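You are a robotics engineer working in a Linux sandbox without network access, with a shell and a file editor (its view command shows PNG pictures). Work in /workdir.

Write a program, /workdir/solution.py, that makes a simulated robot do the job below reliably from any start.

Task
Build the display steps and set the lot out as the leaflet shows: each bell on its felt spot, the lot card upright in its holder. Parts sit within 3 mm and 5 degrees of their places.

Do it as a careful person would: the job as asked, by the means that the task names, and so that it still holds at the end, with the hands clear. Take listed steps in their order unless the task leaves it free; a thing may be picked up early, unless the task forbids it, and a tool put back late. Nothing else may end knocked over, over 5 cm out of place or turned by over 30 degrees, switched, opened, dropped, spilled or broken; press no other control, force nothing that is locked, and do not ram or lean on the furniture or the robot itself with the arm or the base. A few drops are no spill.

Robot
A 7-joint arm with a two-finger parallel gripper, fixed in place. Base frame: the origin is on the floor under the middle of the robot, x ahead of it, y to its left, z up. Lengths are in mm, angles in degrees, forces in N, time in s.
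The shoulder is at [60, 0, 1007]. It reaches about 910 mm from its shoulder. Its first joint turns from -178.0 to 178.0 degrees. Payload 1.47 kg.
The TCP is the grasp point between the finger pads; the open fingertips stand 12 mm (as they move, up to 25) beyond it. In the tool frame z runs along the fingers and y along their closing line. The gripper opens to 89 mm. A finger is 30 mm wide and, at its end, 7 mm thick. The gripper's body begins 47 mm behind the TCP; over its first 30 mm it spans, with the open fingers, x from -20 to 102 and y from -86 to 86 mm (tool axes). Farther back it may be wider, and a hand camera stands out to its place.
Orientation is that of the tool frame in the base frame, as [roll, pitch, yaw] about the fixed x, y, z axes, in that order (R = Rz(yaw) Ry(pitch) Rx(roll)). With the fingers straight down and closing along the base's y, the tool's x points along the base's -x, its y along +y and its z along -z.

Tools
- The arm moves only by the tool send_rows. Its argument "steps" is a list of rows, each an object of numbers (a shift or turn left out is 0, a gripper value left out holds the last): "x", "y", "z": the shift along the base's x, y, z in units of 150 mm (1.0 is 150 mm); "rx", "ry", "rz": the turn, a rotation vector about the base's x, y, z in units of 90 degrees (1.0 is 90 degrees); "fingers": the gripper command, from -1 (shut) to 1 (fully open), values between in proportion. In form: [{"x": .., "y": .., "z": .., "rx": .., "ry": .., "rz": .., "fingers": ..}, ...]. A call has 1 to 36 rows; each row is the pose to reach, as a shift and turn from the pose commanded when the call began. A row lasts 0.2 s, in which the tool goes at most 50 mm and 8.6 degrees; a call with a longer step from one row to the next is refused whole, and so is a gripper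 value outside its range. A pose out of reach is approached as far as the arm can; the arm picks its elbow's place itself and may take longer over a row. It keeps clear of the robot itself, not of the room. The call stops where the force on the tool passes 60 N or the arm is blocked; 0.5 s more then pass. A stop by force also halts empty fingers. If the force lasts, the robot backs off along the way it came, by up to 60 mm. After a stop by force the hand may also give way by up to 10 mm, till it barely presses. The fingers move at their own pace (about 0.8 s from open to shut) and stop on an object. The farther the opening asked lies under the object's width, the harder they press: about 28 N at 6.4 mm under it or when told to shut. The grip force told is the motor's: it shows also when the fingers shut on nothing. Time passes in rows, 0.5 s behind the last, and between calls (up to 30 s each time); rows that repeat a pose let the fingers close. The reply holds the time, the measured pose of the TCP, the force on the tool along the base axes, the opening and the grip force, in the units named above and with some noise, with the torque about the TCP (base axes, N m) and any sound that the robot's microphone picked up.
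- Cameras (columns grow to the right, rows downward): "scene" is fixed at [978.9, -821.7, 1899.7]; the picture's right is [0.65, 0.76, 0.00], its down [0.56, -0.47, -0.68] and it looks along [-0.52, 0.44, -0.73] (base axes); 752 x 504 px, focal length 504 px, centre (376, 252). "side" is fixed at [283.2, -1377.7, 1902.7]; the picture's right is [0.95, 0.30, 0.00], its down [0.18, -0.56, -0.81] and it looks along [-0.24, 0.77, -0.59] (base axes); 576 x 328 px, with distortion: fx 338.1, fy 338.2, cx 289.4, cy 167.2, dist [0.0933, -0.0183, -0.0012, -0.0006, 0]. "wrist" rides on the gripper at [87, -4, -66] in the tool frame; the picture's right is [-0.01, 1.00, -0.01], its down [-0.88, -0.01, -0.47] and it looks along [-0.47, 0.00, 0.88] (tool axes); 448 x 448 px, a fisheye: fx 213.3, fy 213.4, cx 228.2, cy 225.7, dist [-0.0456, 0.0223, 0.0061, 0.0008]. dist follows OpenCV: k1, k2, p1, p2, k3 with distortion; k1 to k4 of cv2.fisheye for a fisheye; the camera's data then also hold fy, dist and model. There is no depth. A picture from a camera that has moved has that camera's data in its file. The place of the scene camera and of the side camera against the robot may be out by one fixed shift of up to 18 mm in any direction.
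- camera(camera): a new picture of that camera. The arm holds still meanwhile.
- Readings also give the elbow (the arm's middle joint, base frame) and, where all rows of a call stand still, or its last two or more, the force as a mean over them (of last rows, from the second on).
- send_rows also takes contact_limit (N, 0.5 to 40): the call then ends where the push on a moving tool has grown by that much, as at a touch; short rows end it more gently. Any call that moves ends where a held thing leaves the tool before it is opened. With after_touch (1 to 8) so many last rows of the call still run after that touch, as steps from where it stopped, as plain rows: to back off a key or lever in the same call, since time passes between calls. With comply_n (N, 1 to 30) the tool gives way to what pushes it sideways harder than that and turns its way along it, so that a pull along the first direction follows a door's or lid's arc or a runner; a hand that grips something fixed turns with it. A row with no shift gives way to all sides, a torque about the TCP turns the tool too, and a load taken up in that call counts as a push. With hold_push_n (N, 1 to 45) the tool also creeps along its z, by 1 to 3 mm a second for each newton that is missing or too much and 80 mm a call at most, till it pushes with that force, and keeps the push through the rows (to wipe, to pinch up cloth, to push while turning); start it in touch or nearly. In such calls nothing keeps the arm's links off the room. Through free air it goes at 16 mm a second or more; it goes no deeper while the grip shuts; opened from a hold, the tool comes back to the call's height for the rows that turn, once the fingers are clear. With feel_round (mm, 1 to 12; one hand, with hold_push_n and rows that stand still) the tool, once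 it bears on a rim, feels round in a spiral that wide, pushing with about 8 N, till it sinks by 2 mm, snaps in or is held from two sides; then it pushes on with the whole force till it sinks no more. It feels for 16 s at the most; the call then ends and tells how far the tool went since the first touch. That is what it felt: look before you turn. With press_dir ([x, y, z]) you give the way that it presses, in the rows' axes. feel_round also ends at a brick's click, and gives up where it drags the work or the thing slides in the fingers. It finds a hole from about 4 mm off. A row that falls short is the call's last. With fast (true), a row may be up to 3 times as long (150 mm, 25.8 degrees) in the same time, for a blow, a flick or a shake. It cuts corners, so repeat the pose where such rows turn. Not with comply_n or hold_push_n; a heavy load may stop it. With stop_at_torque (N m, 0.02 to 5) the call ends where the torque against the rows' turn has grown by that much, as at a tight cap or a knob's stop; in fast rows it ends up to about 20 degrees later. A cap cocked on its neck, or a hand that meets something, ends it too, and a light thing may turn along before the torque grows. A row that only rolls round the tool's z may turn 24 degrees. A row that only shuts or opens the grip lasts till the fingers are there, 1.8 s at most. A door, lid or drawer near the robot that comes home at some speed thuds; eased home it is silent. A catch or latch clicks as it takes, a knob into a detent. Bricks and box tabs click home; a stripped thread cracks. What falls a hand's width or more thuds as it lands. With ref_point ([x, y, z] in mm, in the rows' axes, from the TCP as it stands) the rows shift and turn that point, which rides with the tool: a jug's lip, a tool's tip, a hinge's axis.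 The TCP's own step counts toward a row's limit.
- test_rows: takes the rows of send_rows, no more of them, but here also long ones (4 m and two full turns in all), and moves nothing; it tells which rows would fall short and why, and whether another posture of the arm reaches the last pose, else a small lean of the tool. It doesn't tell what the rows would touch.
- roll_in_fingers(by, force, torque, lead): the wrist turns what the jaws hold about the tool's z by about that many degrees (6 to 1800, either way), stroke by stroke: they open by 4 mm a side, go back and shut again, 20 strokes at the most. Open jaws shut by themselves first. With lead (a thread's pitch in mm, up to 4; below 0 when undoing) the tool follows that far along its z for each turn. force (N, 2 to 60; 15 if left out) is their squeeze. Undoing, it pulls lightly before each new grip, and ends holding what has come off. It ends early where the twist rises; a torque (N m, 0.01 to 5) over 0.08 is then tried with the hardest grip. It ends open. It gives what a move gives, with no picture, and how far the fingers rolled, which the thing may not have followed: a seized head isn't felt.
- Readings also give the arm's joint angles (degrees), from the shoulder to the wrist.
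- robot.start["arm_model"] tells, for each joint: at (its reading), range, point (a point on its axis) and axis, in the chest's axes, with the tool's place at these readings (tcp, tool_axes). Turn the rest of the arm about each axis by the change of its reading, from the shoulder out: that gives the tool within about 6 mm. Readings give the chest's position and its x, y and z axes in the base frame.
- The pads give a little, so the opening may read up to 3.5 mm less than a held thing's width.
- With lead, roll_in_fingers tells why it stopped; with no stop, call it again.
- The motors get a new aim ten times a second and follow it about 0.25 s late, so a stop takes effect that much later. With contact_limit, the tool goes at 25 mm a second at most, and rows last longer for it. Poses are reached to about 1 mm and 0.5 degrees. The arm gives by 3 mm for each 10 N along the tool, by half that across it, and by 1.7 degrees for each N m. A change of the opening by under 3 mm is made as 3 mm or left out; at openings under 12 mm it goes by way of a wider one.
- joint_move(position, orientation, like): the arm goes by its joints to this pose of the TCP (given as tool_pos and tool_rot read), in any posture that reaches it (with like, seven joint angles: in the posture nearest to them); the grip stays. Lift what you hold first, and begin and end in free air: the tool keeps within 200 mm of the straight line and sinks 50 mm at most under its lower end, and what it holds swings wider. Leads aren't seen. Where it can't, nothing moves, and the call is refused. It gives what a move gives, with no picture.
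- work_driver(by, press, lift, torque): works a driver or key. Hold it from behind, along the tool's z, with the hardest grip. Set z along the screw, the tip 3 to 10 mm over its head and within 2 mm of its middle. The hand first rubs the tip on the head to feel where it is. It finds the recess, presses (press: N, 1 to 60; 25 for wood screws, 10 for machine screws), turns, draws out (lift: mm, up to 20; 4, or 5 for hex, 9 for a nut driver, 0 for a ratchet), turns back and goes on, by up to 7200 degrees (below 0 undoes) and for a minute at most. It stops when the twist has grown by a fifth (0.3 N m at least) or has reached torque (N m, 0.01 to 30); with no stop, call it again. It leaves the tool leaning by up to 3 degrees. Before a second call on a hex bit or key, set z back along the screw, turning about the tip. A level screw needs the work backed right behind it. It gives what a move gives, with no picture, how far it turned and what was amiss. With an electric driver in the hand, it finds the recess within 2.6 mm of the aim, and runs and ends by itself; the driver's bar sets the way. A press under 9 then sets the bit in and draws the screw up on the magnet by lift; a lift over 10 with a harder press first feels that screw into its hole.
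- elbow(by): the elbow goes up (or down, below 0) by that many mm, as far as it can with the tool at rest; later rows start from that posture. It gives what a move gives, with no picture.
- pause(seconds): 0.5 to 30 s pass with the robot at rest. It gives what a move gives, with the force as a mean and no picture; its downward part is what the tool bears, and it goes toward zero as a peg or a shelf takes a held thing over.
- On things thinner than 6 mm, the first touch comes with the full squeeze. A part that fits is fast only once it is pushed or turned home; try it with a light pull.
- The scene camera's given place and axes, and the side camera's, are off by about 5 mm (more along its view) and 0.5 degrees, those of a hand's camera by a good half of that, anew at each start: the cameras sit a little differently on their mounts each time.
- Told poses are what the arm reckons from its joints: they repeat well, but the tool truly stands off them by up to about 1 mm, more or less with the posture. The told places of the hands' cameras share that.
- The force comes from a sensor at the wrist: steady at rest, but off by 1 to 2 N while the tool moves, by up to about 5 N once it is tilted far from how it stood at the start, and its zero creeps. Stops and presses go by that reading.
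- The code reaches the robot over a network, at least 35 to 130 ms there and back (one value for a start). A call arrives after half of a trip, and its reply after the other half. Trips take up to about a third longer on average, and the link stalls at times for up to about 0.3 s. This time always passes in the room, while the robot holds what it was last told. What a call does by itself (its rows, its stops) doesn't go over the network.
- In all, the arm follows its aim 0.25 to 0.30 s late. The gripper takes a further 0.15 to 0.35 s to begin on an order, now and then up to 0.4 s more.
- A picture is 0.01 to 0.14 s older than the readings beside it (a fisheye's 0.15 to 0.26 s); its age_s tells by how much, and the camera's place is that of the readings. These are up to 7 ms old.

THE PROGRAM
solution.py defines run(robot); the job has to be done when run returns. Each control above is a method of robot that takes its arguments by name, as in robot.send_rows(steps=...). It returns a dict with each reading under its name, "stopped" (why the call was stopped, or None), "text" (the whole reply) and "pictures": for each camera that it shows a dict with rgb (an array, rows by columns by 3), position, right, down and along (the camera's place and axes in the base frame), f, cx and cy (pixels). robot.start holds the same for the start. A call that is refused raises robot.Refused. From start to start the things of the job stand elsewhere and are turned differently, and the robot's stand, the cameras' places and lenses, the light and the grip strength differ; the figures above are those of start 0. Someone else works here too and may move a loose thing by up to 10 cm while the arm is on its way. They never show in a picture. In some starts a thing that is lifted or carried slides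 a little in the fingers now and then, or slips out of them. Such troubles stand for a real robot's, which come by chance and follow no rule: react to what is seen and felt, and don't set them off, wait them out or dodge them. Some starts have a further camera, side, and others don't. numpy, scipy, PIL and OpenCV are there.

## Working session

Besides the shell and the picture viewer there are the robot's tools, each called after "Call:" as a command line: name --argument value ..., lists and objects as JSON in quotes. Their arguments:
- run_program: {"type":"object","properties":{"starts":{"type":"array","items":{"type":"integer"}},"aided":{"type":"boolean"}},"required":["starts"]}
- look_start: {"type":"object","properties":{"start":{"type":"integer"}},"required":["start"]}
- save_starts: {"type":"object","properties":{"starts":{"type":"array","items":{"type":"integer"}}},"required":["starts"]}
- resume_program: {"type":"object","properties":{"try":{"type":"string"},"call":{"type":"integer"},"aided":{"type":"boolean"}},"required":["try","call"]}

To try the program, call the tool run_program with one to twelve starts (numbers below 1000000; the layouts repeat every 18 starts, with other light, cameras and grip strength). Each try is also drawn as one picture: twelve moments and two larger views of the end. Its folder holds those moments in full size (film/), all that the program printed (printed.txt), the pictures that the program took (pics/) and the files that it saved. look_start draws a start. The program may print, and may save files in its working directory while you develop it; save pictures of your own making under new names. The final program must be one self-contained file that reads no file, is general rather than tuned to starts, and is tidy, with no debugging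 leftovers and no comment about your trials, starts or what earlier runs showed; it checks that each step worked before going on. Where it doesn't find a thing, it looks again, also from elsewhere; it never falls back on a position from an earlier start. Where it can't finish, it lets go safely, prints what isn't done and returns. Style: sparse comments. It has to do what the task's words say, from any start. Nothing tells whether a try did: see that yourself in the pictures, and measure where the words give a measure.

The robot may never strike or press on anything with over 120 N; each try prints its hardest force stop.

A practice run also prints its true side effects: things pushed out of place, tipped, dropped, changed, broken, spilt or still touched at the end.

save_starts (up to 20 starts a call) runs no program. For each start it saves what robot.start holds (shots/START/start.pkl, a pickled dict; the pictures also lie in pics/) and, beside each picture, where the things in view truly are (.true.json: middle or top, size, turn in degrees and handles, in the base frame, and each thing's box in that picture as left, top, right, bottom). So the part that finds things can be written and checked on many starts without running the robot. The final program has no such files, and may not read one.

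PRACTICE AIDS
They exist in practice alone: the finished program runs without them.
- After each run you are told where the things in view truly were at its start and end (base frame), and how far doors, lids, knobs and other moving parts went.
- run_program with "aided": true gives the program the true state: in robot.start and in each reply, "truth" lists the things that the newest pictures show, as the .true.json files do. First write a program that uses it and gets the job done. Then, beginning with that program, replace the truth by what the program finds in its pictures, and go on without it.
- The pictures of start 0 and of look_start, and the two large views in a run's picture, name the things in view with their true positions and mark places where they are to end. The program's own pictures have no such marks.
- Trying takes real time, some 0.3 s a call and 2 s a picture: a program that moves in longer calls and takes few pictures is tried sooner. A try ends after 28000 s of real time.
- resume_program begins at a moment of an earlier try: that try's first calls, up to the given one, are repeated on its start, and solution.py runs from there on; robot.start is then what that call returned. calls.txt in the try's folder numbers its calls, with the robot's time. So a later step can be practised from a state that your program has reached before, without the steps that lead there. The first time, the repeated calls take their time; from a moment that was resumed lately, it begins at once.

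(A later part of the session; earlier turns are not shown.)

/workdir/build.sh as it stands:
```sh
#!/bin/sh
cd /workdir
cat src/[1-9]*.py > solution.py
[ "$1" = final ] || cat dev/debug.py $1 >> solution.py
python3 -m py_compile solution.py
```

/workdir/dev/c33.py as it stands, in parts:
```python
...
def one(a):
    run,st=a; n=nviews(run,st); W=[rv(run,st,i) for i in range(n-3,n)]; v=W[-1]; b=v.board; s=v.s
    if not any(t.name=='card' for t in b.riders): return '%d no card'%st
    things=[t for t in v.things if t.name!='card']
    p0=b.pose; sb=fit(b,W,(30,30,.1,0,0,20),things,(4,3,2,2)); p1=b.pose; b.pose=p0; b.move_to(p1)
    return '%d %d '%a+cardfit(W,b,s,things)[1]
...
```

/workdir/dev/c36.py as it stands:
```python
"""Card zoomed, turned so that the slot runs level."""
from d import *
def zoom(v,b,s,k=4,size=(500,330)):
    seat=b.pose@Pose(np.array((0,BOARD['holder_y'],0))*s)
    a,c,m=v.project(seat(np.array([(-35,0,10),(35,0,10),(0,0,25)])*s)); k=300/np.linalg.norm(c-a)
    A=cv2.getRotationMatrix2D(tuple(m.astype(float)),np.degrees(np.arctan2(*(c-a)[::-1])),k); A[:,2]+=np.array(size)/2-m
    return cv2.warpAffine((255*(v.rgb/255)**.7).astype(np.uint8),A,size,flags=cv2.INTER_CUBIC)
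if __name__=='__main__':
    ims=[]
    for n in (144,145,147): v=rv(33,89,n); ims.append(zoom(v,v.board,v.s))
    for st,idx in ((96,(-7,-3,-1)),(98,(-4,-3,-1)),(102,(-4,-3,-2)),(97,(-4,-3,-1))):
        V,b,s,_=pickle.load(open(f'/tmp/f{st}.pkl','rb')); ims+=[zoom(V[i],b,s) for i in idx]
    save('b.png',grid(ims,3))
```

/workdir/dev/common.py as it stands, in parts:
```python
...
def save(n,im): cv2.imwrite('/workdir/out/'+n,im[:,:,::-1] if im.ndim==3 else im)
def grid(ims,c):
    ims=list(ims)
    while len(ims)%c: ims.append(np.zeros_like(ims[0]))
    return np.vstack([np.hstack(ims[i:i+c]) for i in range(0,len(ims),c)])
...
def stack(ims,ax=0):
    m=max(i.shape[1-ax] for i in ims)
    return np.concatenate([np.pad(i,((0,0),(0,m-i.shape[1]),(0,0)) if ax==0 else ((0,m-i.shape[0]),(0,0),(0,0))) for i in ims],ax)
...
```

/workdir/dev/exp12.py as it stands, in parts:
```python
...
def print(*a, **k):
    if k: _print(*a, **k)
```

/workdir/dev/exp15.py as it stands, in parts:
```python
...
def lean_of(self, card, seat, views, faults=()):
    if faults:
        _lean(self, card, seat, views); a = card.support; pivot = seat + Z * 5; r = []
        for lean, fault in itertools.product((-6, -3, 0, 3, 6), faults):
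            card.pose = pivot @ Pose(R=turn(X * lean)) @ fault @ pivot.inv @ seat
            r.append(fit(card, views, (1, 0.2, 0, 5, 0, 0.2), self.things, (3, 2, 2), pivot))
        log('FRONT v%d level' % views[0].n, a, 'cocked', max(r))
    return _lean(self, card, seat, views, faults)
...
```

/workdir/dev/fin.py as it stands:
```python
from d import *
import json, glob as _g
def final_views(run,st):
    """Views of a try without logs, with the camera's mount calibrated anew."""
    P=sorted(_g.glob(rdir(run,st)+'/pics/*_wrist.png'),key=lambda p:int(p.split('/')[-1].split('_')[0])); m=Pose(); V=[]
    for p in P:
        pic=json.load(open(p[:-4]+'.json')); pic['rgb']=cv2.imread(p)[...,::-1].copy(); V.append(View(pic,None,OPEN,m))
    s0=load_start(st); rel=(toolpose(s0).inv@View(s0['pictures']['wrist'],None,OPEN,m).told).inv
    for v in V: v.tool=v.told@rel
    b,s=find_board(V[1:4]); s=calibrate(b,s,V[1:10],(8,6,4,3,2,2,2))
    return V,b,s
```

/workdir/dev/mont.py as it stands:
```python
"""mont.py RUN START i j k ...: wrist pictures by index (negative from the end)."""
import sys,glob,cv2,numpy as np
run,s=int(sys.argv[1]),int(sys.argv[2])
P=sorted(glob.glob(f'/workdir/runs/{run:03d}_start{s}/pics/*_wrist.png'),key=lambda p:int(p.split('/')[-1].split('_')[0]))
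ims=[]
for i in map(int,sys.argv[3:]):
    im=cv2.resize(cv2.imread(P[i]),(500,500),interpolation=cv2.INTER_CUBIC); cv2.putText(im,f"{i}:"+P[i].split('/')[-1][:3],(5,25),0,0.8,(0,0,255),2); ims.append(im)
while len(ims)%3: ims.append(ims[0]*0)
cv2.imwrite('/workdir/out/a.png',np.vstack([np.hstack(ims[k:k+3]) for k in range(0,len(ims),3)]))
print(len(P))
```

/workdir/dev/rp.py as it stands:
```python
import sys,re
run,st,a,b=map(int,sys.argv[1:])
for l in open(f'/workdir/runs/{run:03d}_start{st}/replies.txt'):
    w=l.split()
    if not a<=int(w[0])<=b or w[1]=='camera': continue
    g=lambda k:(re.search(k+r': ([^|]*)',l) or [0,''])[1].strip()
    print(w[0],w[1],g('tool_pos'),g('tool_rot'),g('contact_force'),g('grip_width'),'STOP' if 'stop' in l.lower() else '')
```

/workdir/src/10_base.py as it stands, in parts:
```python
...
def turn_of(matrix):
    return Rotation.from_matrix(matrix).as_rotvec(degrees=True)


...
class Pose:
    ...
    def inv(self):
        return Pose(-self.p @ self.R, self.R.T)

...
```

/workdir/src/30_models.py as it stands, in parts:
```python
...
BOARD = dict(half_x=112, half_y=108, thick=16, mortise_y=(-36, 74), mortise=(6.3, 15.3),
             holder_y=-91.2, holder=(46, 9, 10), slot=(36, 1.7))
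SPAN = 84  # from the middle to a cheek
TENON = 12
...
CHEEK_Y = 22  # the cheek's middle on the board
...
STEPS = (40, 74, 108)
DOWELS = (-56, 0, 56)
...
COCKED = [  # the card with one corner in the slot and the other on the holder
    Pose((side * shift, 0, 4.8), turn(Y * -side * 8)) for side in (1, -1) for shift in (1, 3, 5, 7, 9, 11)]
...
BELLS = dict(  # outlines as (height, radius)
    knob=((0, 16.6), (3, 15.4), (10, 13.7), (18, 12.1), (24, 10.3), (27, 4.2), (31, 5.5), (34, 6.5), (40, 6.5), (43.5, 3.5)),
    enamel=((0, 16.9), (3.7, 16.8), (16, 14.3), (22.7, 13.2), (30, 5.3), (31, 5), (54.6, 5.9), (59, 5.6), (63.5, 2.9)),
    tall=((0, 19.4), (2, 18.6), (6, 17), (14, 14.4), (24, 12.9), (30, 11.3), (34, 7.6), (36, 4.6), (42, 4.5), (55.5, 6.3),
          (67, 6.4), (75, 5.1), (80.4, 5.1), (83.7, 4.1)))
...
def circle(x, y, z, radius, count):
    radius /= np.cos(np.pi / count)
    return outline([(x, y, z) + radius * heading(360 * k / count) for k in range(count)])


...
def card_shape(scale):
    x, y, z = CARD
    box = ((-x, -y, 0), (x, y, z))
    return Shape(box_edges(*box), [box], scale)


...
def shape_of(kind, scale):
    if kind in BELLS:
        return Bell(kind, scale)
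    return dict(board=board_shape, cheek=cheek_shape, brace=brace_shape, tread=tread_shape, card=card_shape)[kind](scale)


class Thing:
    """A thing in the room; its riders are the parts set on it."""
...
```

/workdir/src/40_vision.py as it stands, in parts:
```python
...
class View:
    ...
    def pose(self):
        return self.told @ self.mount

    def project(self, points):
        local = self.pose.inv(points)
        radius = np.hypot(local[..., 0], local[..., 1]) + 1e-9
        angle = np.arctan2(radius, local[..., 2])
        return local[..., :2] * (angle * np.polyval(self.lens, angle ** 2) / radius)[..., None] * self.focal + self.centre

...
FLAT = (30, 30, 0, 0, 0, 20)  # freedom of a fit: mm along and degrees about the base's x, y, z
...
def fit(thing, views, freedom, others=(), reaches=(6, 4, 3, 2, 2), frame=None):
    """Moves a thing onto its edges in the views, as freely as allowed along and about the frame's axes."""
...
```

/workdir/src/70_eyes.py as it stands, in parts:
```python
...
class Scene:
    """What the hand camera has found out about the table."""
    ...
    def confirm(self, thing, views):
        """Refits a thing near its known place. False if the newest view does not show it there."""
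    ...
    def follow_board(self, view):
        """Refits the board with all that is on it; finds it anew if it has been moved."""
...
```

```bash
cd /workdir; r=$(ls -d runs/* | tail -1 | cut -c1-8); for d in ${r}_*; do echo; echo $d; awk '/pick card/{f=1} f' $d/log.txt | grep "CYCLE\|TURN\|DRAW\|END\|FRONT\|sits. card\|PRINT\|TEXT\|STOPPED\|sits.*False\|touch None" | cut -c8-90 | tr '\n' '|'; done
```

```text
runs/038_start100
c594 CYCLE 1.25|c607 DRAW 1.22 across -0.53 |c609 TURN False 7.50|c611 DRAW 0.26 across 0.33 |c613 TURN False 7.41|c615 DRAW 0.61 across -0.52 |c617 TURN False 8.40|c618 END 5.77|c629 FRONT v112 level 0.58 cocked 0.89|c629 sits1 card False 0.89 [-3.6 -0.   4.8] 8.52|c636 touch None [8.  1.6 0.3] |c636 DRAW 4.87 across -0.09 stopped|c647 FRONT v114 level 0.90 cocked 0.47|c647 sits1 card True 0.90 [ 0.1 -0.1  0. ] 0.80|c667 FRONT v118 level 0.91 cocked 0.50|c667 sits3 card True 0.91 [0.1 0.3 0. ] 3.14|c667 PRINT The steps are built and the lot is set out.|
runs/038_start101
c588 CYCLE 1.39|c599 DRAW 1.09 across 0.25 |c601 TURN False 6.51|c603 DRAW 0.81 across 0.07 |c605 TURN False 6.90|c607 DRAW 0.71 across -0.13 |c609 TURN False 7.90|c610 END 5.23|c621 FRONT v112 level 0.66 cocked 0.94|c621 sits1 card False 0.94 [4.4 0.  4.8] 8.34|c628 touch None [ 8.3 -3.6 -0.4] |c628 DRAW 3.95 across 0.15 stopped|c639 FRONT v114 level 0.94 cocked 0.53|c639 sits1 card True 0.94 [0.1 0.1 0. ] 0.82|c659 FRONT v118 level 0.93 cocked 0.51|c659 sits3 card True 0.93 [0.4 0.1 0. ] 1.02|c659 PRINT The steps are built and the lot is set out.|
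runs/038_start102
c599 CYCLE 2.54|c612 DRAW 2.47 across 0.12 |c614 TURN False 7.80|c616 DRAW -0.21 across 0.18 |c618 TURN False 6.80|c620 DRAW 0.41 across 0.28 |c622 TURN False 10.80|c623 END 5.62|c634 FRONT v115 level 0.62 cocked 0.97|c634 sits1 card False 0.97 [-3.5 -0.   4.8] 8.04|c641 touch None [4.6 6.2 0.8] |c641 DRAW 5.29 across 0.27 stopped|c652 FRONT v117 level 0.96 cocked 0.58|c652 sits1 card True 0.96 [ 0.8 -0.1  0. ] 0.66|c673 FRONT v121 level 0.96 cocked 0.59|c673 sits3 card True 0.96 [ 0.7 -0.1  0. ] 0.84|c673 PRINT The steps are built and the lot is set out.|
runs/038_start103
c592 CYCLE 4.18|c605 DRAW 4.14 across -0.43 |c607 TURN False 6.30|c609 DRAW 0.06 across 0.22 |c611 TURN False 7.10|c614 DRAW 0.39 across -0.13 |c616 TURN False 7.30|c617 END 5.27|c628 FRONT v112 level 0.48 cocked 0.96|c628 sits1 card False 0.96 [-1.9 -0.   4.8] 8.03|c635 touch None [ 8.9  6.1 -0.5] |c635 DRAW 2.17 across -0.32 stopped|c646 FRONT v114 level 0.96 cocked 0.51|c646 sits1 card True 0.96 [-1.4 -0.3  0. ] 3.58|c666 FRONT v118 level 0.95 cocked 0.50|c666 sits3 card True 0.95 [-0.9 -0.4  0. ] 4.32|c666 PRINT The steps are built and the lot is set out.|
runs/038_start104
c670 STOPPED stopped in row 1: the held thing left the tool; the commanded pose is |c670 PRINT Setting the card: the part slipped out of the fingers.|c722 PRINT Setting the card: the card was not found.|c788 PRINT Setting the card: the card was not found.|c854 PRINT Setting the card: the card was not found.|c871 PRINT Stopped because not all of the lot could be set out. Not done: card.|
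runs/038_start73
c592 CYCLE 2.17|c607 DRAW 2.36 across 0.96 |c609 TURN False 6.60|c612 DRAW 0.36 across -0.09 |c614 TURN False 7.40|c616 DRAW 1.10 across 0.30 |c618 TURN False 8.50|c619 END 5.01|c630 FRONT v112 level 0.58 cocked 0.87|c630 sits1 card False 0.87 [ 3.8 -0.   4.8] 8.43|c637 touch None [ 2.3 -6.   0.4] |c637 DRAW 6.63 across 0.13 stopped|c648 FRONT v114 level 0.90 cocked 0.53|c648 sits1 card True 0.90 [ 0.8 -0.1  0. ] 0.32|c668 FRONT v118 level 0.90 cocked 0.50|c668 sits3 card True 0.90 [0.6 0.3 0. ] 3.53|c668 PRINT The steps are built and the lot is set out.|
runs/038_start96
c594 CYCLE 4.33|c605 DRAW 3.99 across 1.18 |c607 TURN False 7.60|c609 DRAW 0.01 across 0.07 |c611 TURN False 7.00|c613 DRAW -0.20 across 0.04 |c615 TURN False 6.90|c616 END 6.04|c627 FRONT v112 level 0.48 cocked 0.89|c627 sits1 card False 0.89 [2.9 0.  4.8] 8.58|c634 touch None [10.3  1.9  0.2] |c634 DRAW 2.55 across 0.03 stopped|c645 FRONT v114 level 0.92 cocked 0.52|c645 sits1 card True 0.92 [0.5 0.4 0. ] 4.37|c666 FRONT v118 level 0.92 cocked 0.53|c666 sits3 card True 0.92 [0.4 0.3 0. ] 4.13|c666 PRINT The steps are built and the lot is set out.|
runs/038_start98
c595 CYCLE 2.36|c610 DRAW 2.57 across -0.36 |c612 TURN False 2.60|c613 END 9.21|c624 FRONT v112 level 0.52 cocked 0.85|c624 sits1 card False 0.85 [3.9 0.  4.8] 8.49|c631 touch None [7.4 5.1 0.4] |c631 DRAW 4.06 across 0.17 stopped|c637 sits1 card False 0.88 [0.6 0.4 0. ] 4.39|c653 FRONT v115 level 0.92 cocked 0.54|c653 sits1 card True 0.92 [1.3 0.4 0. ] 4.22|c674 FRONT v119 level 0.93 cocked 0.56|c674 sits3 card True 0.93 [1.1 0.4 0. ] 4.08|c674 PRINT The steps are built and the lot is set out.|
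```

```bash
cd /workdir/dev && cat > c43.py <<'E'
"""c43.py RUN starts...: last edge-on view (cyan upright, red 5 degrees) and last front view of the card, from the pictures alone."""
from fin import *
from c36 import zoom
import sys
from multiprocessing import Pool
run=int(sys.argv[1])
def one(st):
    V,b,s=final_views(run,st); V=V[-30:]
    rows=[(y+CHEEK_Y,z-TENON) for y,z in zip(DOWELS,STEPS)]
    parts=[("cheek",(x,CHEEK_Y,-TENON)) for x in(-SPAN,SPAN)]+[("tread",(0,y,z)) for y,z in rows]
    parts+=[(kind,(k*52,y,z+9.4)) for (y,z),kind in zip(rows,BELLS) for k in(-1,0,1)]
    b.riders=[Thing(n,shape_of(n,s),b.pose@Pose(np.array(p)*s)) for n,p in parts]; things=[b]+b.riders
    sc=Scene.__new__(Scene); sc.board,sc.things=b,things; sc.follow_board(V[-3]); sc.confirm(b,V[-4:])
    S=lambda:b.pose@Pose(np.array((0,BOARD['holder_y'],0))*s); seat=S()
    E=[v for v in V if np.linalg.norm(seat.inv(v.tool.p)[:2])<16 and abs(seat.inv(v.pose.p)[1])<14 and 95<seat.inv(v.tool.p)[2]<135]
    F=[v for v in V if np.linalg.norm(seat.inv(v.pose.p)[:2]-(0,-100))<10 and seat.inv(v.pose.p)[2]<215]
    if not E or not F: return '%d no card'%st,np.zeros((240,1114,3),np.uint8)
    f=F[-1]; fit(b,[f],FLAT,things,(3,2,2)); seat=S(); c=Thing('card',card_shape(s),seat); sc.lean_of(c,seat,[f],COCKED)
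    sup=fit(c,[f],(3,.2,.5,5,8,.2),things,(3,2,2),seat+Z*5); e=seat.inv@c.pose; front=zoom(f,b,s,size=(364,240))
    v=E[-1]; fit(b,[v],FLAT,things,(3,2,2)); seat=S(); eye=seat.inv(v.pose.p); sg=np.sign(eye[0]); ln0=sc.lean_of(c,seat,[v])
    xs=np.arange(-92,58,.2)*sg; ys=np.arange(-18,18,.15); G=np.stack([*np.meshgrid(xs,ys),np.full((len(ys),len(xs)),10*s)],-1)
    px=v.project(seat(G.reshape(-1,3))).reshape(len(ys),len(xs),2).astype(np.float32)
    im=cv2.remap(v.rgb.astype(np.uint8),px[...,0],px[...,1],cv2.INTER_CUBIC)
    for ln,col in((0,(0,255,255)),(5,(255,0,0)),(-5,(255,0,0))):
        for x in(-35,-20,0,20,35):
            p=np.array((x*s,45*s*np.radians(ln),50*s)); q=eye+(p-eye)*(eye[2]-10*s)/(eye[2]-p[2])
            cv2.circle(im,(int((q[0]*sg+92)/.2),int((q[1]+18)/.15)),2,col,-1)
    cv2.putText(im,str(st),(4,18),0,.6,(255,255,255),2)
    return '%d front %.2f offset %s slope %.1f lean %.1f'%(st,sup,(e(Z*25*s)-Z*25*s).round(1),turn_of(e.R)[1],ln0),np.hstack([im,front])
R=Pool(2).map(one,map(int,sys.argv[2:]))
for t,_ in R: print(t)
ims=[im for _,im in R]; ims+=[ims[0]*0]*(len(ims)%2)
save('b.png',cv2.resize(grid(ims,2),None,fx=.8,fy=.8,interpolation=cv2.INTER_AREA))
E
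python3 c43.py 38 96 98 100 101 102 103; awk '/pick card/{f=1} f' ../runs/038_start104/log.txt | head -8; python3 rp.py 38 104 664 672; n=$(awk '/pick card/{f=1} f' ../runs/038_start104/log.txt | grep -m1 -o "spot v[0-9]*" | cut -c7-); python3 mont.py 38 104 $((n-2)) $((n-1)) $n
```

```text
96 front 0.93 offset [ 0.5 -1.5  0.1] slope -0.4 lean 2.4
98 front 0.94 offset [ 0.8 -1.3 -0. ] slope 0.3 lean 1.3
100 front 0.92 offset [ 0.5 -0.8 -0.3] slope 0.0 lean 0.4
101 front 0.94 offset [ 0.2 -0.4  0. ] slope 0.1 lean 2.0
102 front 0.97 offset [0.3 0.3 0.3] slope 0.1 lean 0.4
103 front 0.95 offset [-0.8  1.3  0.2] slope -0.2 lean 3.3
 901.9 c667 pick card w 0.05 lean 0 side 0 [-0.1 -0.4  0.3]
 904.6 c670 STOPPED stopped in row 1: the held thing left the tool; the commanded pose is now the measured one
 905.3 c670 PRINT Setting the card: the part slipped out of the fingers.
 925.9 c689 spot v125 card
 939.0 c699 spot v128 card
 951.6 c709 spot v131 card
 968.7 c722 spot v134 card
 968.7 c722 PRINT Setting the card: the card was not found.
664 send_rows [322.9, 435.3, 788.9] [180.0, 0.0, 57.0] [-0.3, 0.1, 1.3] 2.0 
665 pause [322.9, 435.3, 788.9] [180.0, 0.0, 57.0] [-0.3, 0.3, 1.2] 2.0 
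666 pause [322.9, 435.3, 788.9] [180.0, 0.0, 57.0] [-0.3, 0.1, 1.2] 2.0 
668 send_rows [322.8, 435.1, 808.6] [180.0, 0.0, 57.0] [-0.1, -0.1, 0.8] 2.0 
669 send_rows [322.3, 435.4, 888.5] [180.0, 0.0, 57.1] [-0.2, 0.2, 0.8] 1.1 
670 send_rows [322.6, 435.1, 901.7] [180.0, 0.1, 57.1] [0.1, 0.0, 0.8] 0.0 STOP
671 pause [322.6, 435.1, 901.8] [180.0, 0.0, 57.0] [0.1, 0.4, 1.0] 0.0 
672 send_rows [322.6, 435.1, 901.8] [180.0, 0.0, 57.0] [0.0, 0.3, 1.0] 16.1 
169
```

View /workdir/out/b.png

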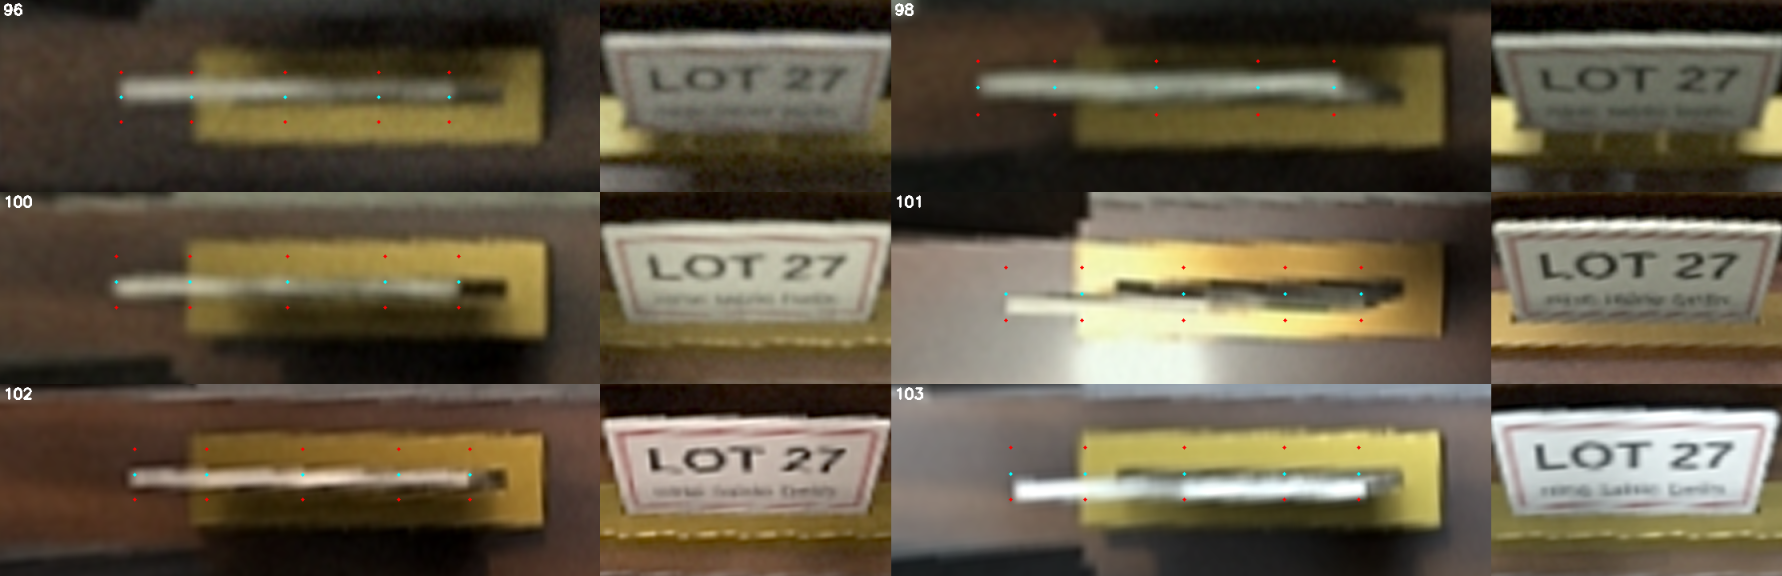

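View /workdir/out/a.png

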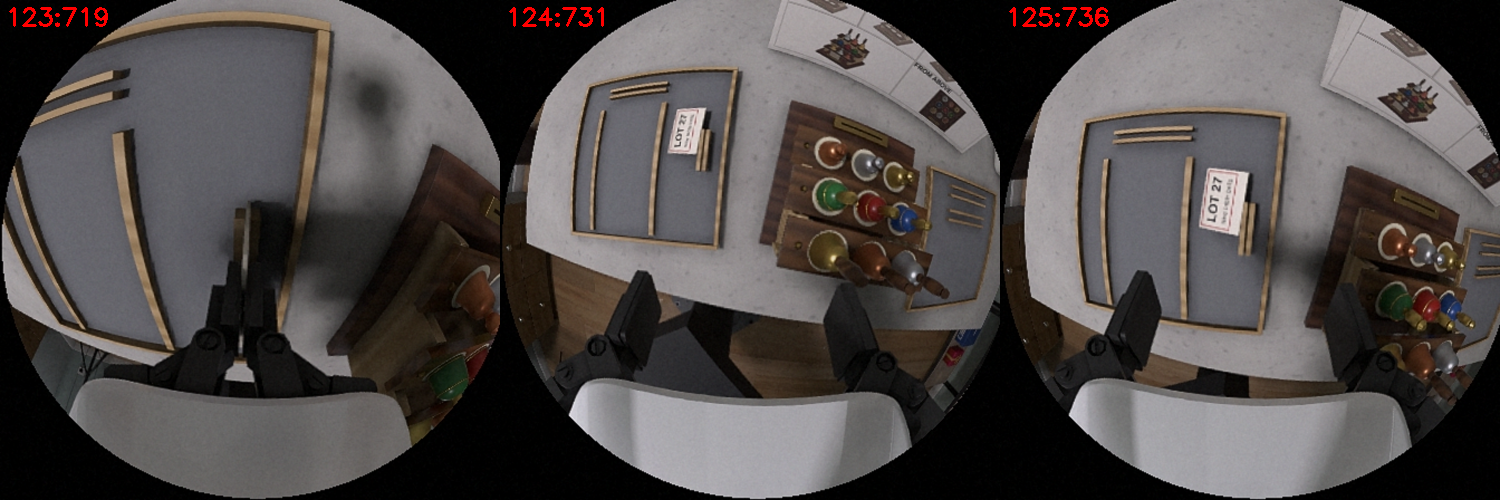

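```bash
cd /workdir && ./build.sh final && python3 dev/lint.py; cp -r src out/src_039; grep -c -i "truth\|pickle\|_STATE" solution.py; diff -r out/src_034 src | grep "^>" | cut -c3- | awk 'length>125'
```

```text
unused local seen_from focal
1694 lines
0
```

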